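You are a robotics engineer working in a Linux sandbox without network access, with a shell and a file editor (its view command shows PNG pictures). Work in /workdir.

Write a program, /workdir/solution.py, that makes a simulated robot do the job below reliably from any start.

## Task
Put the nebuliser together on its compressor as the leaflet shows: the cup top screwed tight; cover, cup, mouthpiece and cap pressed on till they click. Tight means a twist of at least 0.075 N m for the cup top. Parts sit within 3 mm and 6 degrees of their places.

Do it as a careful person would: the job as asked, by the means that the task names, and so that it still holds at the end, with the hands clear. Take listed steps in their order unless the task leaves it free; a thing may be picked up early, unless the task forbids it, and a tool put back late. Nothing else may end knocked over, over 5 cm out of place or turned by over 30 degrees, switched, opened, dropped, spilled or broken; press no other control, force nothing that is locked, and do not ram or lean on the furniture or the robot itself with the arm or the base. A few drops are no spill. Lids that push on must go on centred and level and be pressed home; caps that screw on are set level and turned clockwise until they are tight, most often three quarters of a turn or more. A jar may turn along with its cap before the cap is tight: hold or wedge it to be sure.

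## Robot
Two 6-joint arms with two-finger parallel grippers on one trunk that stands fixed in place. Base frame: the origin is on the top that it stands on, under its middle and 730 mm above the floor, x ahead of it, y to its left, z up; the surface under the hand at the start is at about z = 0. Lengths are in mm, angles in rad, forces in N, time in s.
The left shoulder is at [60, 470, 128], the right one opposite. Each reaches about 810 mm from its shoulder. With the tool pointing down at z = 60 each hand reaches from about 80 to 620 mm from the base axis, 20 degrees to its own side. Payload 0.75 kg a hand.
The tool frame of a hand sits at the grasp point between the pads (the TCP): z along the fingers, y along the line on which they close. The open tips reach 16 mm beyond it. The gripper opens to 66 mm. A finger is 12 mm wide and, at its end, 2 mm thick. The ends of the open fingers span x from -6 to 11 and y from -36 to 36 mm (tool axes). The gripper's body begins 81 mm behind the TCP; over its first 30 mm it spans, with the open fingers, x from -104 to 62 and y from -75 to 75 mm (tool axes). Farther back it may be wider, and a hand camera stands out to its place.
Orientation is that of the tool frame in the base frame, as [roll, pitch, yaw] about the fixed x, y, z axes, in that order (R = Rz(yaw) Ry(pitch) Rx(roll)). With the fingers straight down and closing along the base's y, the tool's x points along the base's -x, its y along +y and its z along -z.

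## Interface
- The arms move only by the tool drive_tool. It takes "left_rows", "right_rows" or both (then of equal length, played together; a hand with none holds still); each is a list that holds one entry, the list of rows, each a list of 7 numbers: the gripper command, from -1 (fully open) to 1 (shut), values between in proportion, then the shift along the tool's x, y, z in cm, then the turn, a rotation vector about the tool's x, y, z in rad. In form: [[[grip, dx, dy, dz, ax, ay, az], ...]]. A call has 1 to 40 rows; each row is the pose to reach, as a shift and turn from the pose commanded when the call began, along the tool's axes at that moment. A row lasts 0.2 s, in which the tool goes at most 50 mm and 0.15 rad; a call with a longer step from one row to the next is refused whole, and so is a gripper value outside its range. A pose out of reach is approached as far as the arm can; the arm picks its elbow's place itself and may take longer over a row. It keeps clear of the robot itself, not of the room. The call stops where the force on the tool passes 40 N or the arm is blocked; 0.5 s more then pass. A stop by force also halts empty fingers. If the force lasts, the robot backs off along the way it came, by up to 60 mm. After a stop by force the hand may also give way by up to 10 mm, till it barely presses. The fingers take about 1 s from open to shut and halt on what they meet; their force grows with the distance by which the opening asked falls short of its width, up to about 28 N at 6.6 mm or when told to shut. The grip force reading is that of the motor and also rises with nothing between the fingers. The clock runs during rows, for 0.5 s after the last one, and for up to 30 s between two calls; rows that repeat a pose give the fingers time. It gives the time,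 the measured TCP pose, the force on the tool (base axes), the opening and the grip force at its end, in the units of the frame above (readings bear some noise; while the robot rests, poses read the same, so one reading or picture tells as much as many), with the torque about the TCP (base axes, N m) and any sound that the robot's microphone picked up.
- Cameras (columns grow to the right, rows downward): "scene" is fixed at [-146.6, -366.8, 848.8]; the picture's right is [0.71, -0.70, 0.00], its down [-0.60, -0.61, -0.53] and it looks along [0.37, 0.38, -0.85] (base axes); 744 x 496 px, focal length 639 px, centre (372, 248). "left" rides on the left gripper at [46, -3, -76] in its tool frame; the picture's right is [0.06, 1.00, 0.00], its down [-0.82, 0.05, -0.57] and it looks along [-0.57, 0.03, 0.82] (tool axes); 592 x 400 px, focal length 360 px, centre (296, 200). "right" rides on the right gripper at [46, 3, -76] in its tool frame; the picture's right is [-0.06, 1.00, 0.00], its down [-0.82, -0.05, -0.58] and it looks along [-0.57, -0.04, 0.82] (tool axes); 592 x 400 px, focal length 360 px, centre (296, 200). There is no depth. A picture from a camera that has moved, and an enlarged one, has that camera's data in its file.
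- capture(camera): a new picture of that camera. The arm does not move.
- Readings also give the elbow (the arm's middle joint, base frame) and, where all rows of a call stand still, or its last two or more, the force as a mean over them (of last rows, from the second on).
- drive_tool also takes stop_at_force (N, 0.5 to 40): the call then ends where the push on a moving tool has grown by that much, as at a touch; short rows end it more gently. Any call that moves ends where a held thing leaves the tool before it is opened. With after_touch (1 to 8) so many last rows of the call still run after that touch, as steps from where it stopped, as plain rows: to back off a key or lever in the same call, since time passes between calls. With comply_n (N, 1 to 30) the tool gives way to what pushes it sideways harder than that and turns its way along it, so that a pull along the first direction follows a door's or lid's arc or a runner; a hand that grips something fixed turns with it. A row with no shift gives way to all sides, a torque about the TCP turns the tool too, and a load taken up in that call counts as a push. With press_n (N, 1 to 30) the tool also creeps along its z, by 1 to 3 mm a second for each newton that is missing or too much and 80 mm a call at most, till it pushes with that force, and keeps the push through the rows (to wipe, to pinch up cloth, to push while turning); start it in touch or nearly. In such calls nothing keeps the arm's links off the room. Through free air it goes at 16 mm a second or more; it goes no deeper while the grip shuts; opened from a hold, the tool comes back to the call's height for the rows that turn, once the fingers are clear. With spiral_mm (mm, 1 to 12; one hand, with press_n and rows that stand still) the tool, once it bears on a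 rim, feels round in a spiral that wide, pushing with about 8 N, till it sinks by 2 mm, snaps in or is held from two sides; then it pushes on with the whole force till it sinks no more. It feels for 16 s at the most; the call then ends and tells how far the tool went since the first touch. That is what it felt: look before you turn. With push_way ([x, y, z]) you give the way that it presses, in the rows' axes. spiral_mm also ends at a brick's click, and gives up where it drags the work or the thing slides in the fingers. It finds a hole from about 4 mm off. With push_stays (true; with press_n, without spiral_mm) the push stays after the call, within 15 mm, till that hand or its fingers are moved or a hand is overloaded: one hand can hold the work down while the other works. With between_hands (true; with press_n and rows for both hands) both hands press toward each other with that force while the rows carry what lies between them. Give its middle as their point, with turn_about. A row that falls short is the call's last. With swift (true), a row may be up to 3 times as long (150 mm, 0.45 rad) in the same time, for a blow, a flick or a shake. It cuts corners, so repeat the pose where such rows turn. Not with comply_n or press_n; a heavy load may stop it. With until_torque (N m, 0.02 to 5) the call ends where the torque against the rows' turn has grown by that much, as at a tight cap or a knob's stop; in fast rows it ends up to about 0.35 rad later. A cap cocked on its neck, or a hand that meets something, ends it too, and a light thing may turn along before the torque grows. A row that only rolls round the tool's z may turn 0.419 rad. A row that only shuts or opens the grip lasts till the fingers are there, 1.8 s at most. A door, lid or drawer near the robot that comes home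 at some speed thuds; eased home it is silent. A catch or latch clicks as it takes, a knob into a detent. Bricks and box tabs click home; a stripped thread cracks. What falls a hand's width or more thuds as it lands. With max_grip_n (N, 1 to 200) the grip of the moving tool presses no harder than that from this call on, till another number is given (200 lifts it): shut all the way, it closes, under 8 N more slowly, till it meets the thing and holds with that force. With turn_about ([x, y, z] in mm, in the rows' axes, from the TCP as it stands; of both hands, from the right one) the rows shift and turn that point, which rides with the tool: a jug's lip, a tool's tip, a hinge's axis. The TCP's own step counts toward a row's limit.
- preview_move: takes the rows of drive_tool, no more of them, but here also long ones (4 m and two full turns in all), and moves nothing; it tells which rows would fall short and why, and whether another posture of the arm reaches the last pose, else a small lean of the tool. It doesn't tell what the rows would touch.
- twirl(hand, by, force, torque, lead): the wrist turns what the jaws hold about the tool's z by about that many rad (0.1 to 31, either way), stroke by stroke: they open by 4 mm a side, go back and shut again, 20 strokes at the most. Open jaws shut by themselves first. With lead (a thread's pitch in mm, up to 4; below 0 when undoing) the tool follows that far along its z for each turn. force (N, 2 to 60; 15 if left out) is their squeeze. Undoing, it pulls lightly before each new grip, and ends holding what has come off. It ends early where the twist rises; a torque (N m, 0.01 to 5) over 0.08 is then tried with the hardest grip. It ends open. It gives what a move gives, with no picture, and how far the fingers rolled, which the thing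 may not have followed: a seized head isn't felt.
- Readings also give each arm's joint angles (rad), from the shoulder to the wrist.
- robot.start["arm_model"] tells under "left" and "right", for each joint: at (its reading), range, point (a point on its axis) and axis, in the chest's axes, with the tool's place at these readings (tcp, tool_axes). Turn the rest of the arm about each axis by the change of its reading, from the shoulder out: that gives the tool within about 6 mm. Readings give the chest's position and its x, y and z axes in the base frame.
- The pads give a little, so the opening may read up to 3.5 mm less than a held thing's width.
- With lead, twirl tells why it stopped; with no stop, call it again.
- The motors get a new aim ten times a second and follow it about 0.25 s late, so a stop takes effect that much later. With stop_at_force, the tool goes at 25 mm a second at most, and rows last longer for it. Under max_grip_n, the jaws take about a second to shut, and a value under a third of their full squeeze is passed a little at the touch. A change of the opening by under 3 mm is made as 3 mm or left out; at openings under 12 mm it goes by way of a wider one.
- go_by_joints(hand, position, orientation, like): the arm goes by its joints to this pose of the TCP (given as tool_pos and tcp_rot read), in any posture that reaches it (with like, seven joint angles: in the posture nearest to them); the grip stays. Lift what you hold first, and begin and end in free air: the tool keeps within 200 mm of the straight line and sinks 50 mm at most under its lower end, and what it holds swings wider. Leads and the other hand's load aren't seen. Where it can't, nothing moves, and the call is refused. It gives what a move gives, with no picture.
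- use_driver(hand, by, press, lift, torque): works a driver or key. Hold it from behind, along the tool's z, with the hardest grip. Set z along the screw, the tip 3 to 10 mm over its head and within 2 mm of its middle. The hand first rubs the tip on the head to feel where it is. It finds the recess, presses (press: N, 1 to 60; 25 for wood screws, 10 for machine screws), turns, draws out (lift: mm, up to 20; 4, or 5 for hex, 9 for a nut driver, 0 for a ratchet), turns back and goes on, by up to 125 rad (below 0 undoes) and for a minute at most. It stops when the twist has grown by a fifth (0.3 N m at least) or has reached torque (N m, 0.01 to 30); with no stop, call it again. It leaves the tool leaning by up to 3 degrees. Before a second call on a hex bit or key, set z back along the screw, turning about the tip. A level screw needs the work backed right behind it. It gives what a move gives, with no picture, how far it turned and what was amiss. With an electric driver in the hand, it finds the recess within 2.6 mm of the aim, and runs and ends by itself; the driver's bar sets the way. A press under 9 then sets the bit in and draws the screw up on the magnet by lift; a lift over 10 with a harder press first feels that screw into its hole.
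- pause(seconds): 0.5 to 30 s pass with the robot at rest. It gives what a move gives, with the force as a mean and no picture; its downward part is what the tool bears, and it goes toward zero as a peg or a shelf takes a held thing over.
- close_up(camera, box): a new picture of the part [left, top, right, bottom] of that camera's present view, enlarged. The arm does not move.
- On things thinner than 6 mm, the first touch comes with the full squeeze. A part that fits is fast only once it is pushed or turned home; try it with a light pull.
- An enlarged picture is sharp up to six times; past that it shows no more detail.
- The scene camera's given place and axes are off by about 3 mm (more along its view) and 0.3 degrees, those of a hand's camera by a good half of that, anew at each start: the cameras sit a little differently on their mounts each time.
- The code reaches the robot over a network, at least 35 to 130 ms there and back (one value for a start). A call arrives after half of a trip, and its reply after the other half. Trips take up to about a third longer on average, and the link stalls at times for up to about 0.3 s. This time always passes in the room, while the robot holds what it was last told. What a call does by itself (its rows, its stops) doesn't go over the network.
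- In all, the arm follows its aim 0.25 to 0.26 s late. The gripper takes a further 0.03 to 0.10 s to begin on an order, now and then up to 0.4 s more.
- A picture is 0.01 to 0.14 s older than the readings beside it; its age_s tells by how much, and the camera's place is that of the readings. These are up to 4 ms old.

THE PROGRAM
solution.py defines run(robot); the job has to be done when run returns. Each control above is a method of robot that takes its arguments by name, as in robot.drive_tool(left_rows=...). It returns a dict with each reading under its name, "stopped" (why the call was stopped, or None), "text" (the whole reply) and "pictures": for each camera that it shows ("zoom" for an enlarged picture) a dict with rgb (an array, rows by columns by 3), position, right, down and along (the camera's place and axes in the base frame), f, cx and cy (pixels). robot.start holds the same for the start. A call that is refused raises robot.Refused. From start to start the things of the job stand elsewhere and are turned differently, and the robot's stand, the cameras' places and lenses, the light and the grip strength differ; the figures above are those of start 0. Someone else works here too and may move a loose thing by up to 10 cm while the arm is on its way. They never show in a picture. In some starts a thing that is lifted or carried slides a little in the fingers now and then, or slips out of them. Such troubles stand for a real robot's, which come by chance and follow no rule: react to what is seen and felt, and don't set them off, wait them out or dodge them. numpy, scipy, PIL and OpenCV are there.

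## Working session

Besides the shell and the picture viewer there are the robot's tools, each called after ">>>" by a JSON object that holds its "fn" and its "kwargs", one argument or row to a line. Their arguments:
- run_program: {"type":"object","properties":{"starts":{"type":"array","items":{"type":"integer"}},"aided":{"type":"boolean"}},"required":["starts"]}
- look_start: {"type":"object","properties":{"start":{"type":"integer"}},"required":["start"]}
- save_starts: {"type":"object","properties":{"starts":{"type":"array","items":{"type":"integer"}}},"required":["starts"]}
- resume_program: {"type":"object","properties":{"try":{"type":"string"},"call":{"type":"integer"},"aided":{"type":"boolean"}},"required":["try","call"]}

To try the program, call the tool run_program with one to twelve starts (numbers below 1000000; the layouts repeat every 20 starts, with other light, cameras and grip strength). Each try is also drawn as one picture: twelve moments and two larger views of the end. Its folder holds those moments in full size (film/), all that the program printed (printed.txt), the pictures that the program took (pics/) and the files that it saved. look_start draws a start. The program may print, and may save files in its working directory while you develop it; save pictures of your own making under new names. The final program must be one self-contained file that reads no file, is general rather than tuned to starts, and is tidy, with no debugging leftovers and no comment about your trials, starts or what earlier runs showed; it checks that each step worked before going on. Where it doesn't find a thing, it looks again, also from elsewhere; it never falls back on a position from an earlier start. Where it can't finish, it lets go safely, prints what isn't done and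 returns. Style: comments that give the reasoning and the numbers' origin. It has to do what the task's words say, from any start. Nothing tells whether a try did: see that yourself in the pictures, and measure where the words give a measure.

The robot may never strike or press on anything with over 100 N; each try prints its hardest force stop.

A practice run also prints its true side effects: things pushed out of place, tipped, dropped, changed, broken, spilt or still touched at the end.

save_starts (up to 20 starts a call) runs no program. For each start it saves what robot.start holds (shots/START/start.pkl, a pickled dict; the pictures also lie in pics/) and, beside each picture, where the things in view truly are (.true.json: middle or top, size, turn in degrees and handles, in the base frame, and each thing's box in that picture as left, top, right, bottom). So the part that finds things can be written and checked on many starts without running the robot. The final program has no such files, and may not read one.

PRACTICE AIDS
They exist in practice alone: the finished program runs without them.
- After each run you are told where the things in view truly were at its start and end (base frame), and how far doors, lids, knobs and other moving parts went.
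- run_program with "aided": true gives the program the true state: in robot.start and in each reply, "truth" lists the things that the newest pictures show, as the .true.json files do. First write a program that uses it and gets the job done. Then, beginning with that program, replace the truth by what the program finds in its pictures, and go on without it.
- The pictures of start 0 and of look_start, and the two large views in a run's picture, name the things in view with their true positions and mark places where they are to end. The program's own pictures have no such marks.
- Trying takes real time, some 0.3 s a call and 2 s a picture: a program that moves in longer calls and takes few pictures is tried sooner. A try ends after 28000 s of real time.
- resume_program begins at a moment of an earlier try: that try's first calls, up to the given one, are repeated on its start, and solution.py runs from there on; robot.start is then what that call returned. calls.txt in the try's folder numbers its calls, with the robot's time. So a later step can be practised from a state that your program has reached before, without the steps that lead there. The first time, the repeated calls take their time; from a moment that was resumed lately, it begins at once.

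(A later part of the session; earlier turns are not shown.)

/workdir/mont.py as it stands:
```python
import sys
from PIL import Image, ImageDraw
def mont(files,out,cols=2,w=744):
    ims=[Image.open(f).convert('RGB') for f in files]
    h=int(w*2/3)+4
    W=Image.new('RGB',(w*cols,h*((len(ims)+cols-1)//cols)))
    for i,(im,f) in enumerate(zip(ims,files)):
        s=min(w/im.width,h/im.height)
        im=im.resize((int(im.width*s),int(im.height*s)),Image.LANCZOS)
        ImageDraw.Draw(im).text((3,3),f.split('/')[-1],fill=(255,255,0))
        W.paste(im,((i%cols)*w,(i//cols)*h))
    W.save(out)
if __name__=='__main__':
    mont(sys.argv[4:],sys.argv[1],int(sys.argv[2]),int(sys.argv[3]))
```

View /workdir/runs/040_start351240/film.png

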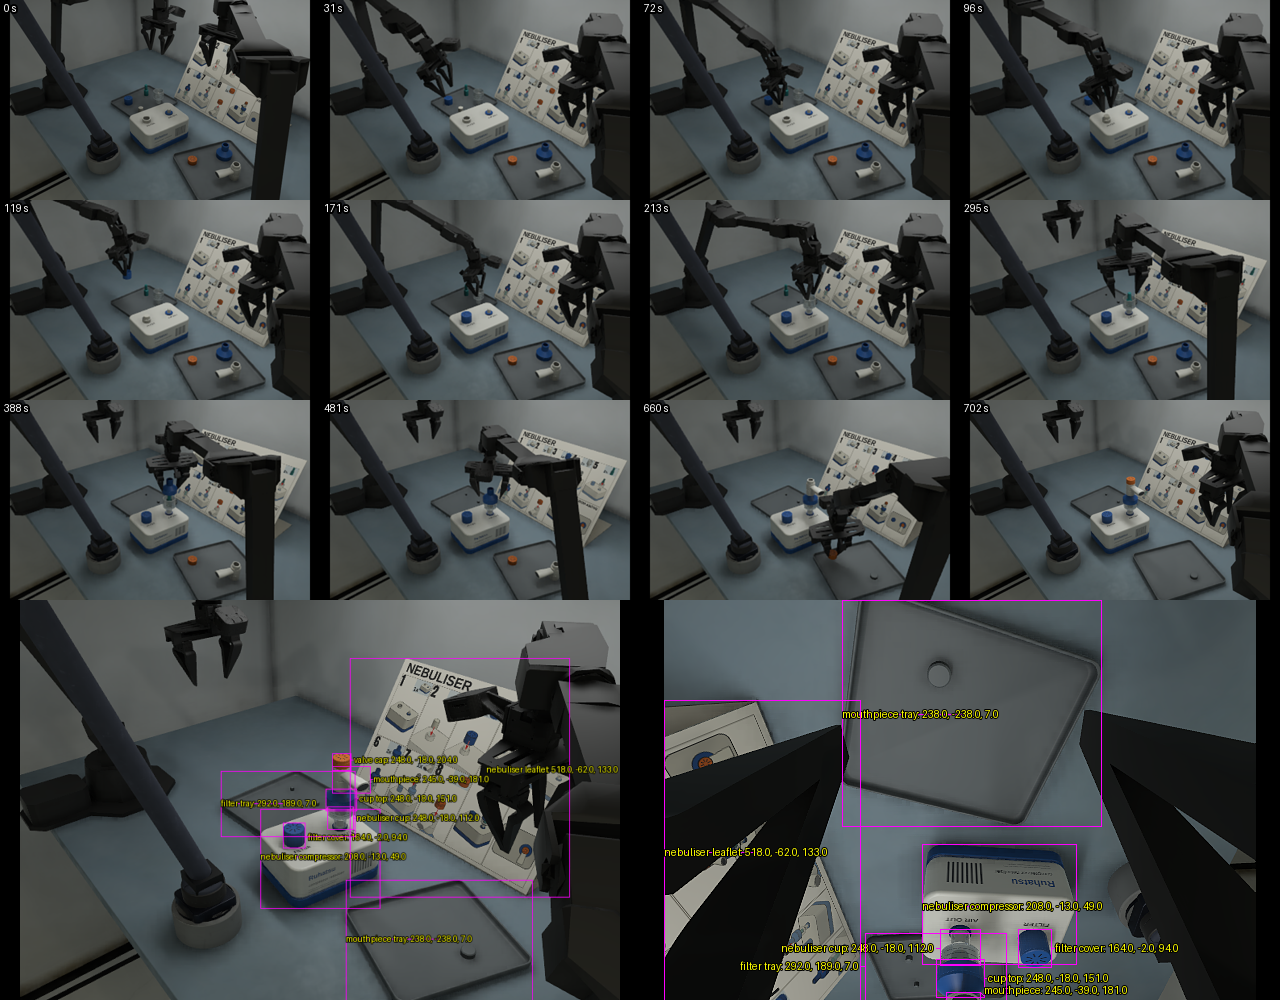

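```bash
cd /workdir && ls runs/041_start886554 runs/041_start886554/film; ls runs/041_start886554/pics | grep png | tr '\n' ' '; echo; head -5 runs/041_start886554/calls.txt | cut -c1-220; grep -c -i 'snap\|click' runs/04[01]_*/calls.txt; md5sum solution.py
```

```text
runs/041_start886554:
calls.txt
film
film.png
pics
printed.txt
solution.py

runs/041_start886554/film:
00_0s.png
01_31s.png
02_76s.png
03_102s.png
04_142s.png
05_191s.png
06_267s.png
07_335s.png
08_488s.png
09_603s.png
10_801s.png
11_871s.png
000_left.png 000_right.png 000_scene.png 005_left.png 007_left.png 010_left.png 012_left.png 015_left.png 017_left.png 020_left.png 022_left.png 025_left.png 027_left.png 030_left.png 032_left.png 035_left.png 038_left.png 040_left.png 044_left.png 046_left.png 049_left.png 053_left.png 060_zoom.png 069_left.png 072_zoom.png 100_right.png 103_right.png 105_right.png 108_right.png 110_right.png 113_right.png 115_right.png 118_right.png 119_zoom.png 123_left.png 127_left.png 129_left.png 132_left.png 135_left.png 141_zoom.png 149_left.png 152_zoom.png 178_right.png 179_zoom.png 184_left.png 189_zoom.png 197_left.png 199_zoom.png 227_left.png 228_zoom.png 232_left.png 237_zoom.png 247_left.png 249_zoom.png 277_left.png 278_zoom.png 281_right.png 284_right.png 286_right.png 290_right.png 295_zoom.png 302_right.png 305_zoom.png 327_left.png 328_zoom.png 404_left.png 406_left.png 408_left.png 410_left.png 412_left.png 414_left.png 416_left.png 419_left.png 420_zoom.png 423_right.png 425_right.png 427_right.png 429_right.png 431_right.png 433_right.png 436_right.png 440_right.png 444_zoom.png 455_right.png 458_zoom.png 472_zoom.png 474_zoom.png 476_zoom.png 478_zoom.png 480_zoom.png 482_zoom.png 484_zoom.png 486_zoom.png 488_zoom.png 490_zoom.png 503_left.png 504_zoom.png 508_right.png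 513_zoom.png 521_right.png 524_zoom.png 556_left.png 557_zoom.png 580_left.png 581_zoom.png 
1 2.2 s go_by_joints
2 4.3 s go_by_joints
3 8.4 s drive_tool
4 8.5 s capture
5 12.1 s drive_tool
runs/040_start170805/calls.txt:0
runs/040_start273124/calls.txt:0
runs/040_start278622/calls.txt:0
runs/040_start335203/calls.txt:0
runs/040_start351240/calls.txt:0
runs/040_start403146/calls.txt:0
runs/040_start447161/calls.txt:0
runs/040_start644207/calls.txt:0
runs/040_start751248/calls.txt:0
runs/040_start821289/calls.txt:0
runs/041_start210671/calls.txt:0
runs/041_start23196/calls.txt:0
runs/041_start331710/calls.txt:0
runs/041_start386937/calls.txt:0
runs/041_start57178/calls.txt:0
runs/041_start671639/calls.txt:0
runs/041_start676175/calls.txt:0
runs/041_start748612/calls.txt:0
runs/041_start846613/calls.txt:0
runs/041_start886554/calls.txt:0
b43ebd957d06ab4f47dce5c3b37ad410  solution.py
```

```bash
cd /workdir && P=runs/041_start886554/pics; python3 mont.py /tmp/m886554.png 3 420 $P/119_zoom.png $P/278_zoom.png $P/305_zoom.png $P/420_zoom.png $P/580_left.png runs/041_start886554/film/11_871s.png; cat runs/04[01]_*/printed.txt | sort | uniq -c
```

```text
     20 The nebuliser is put together.
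```

View /tmp/m886554.png

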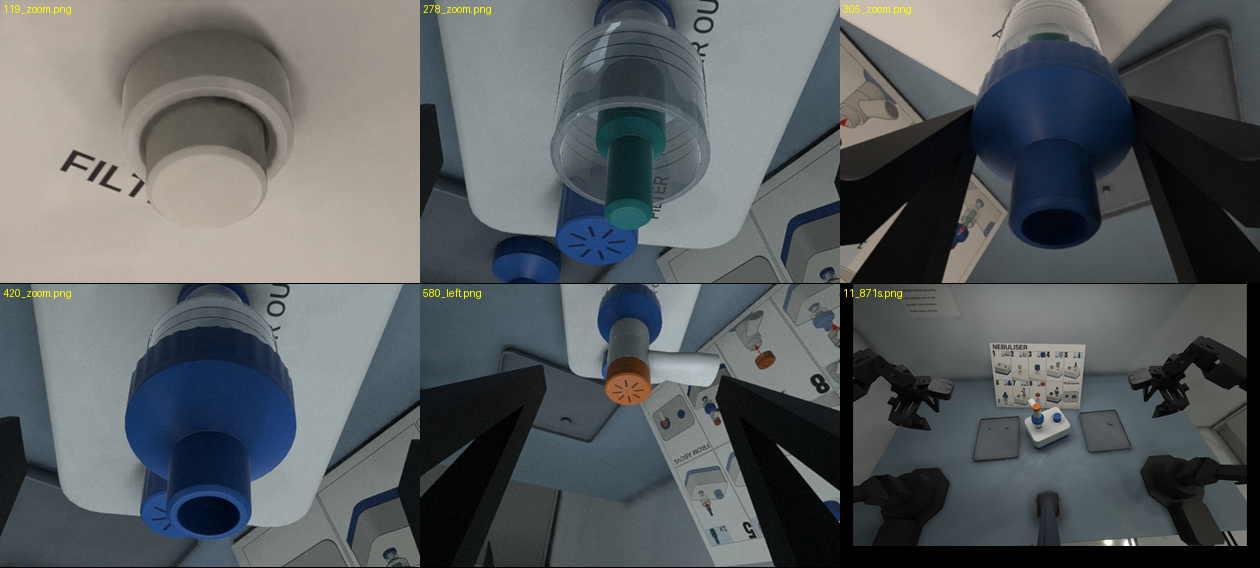

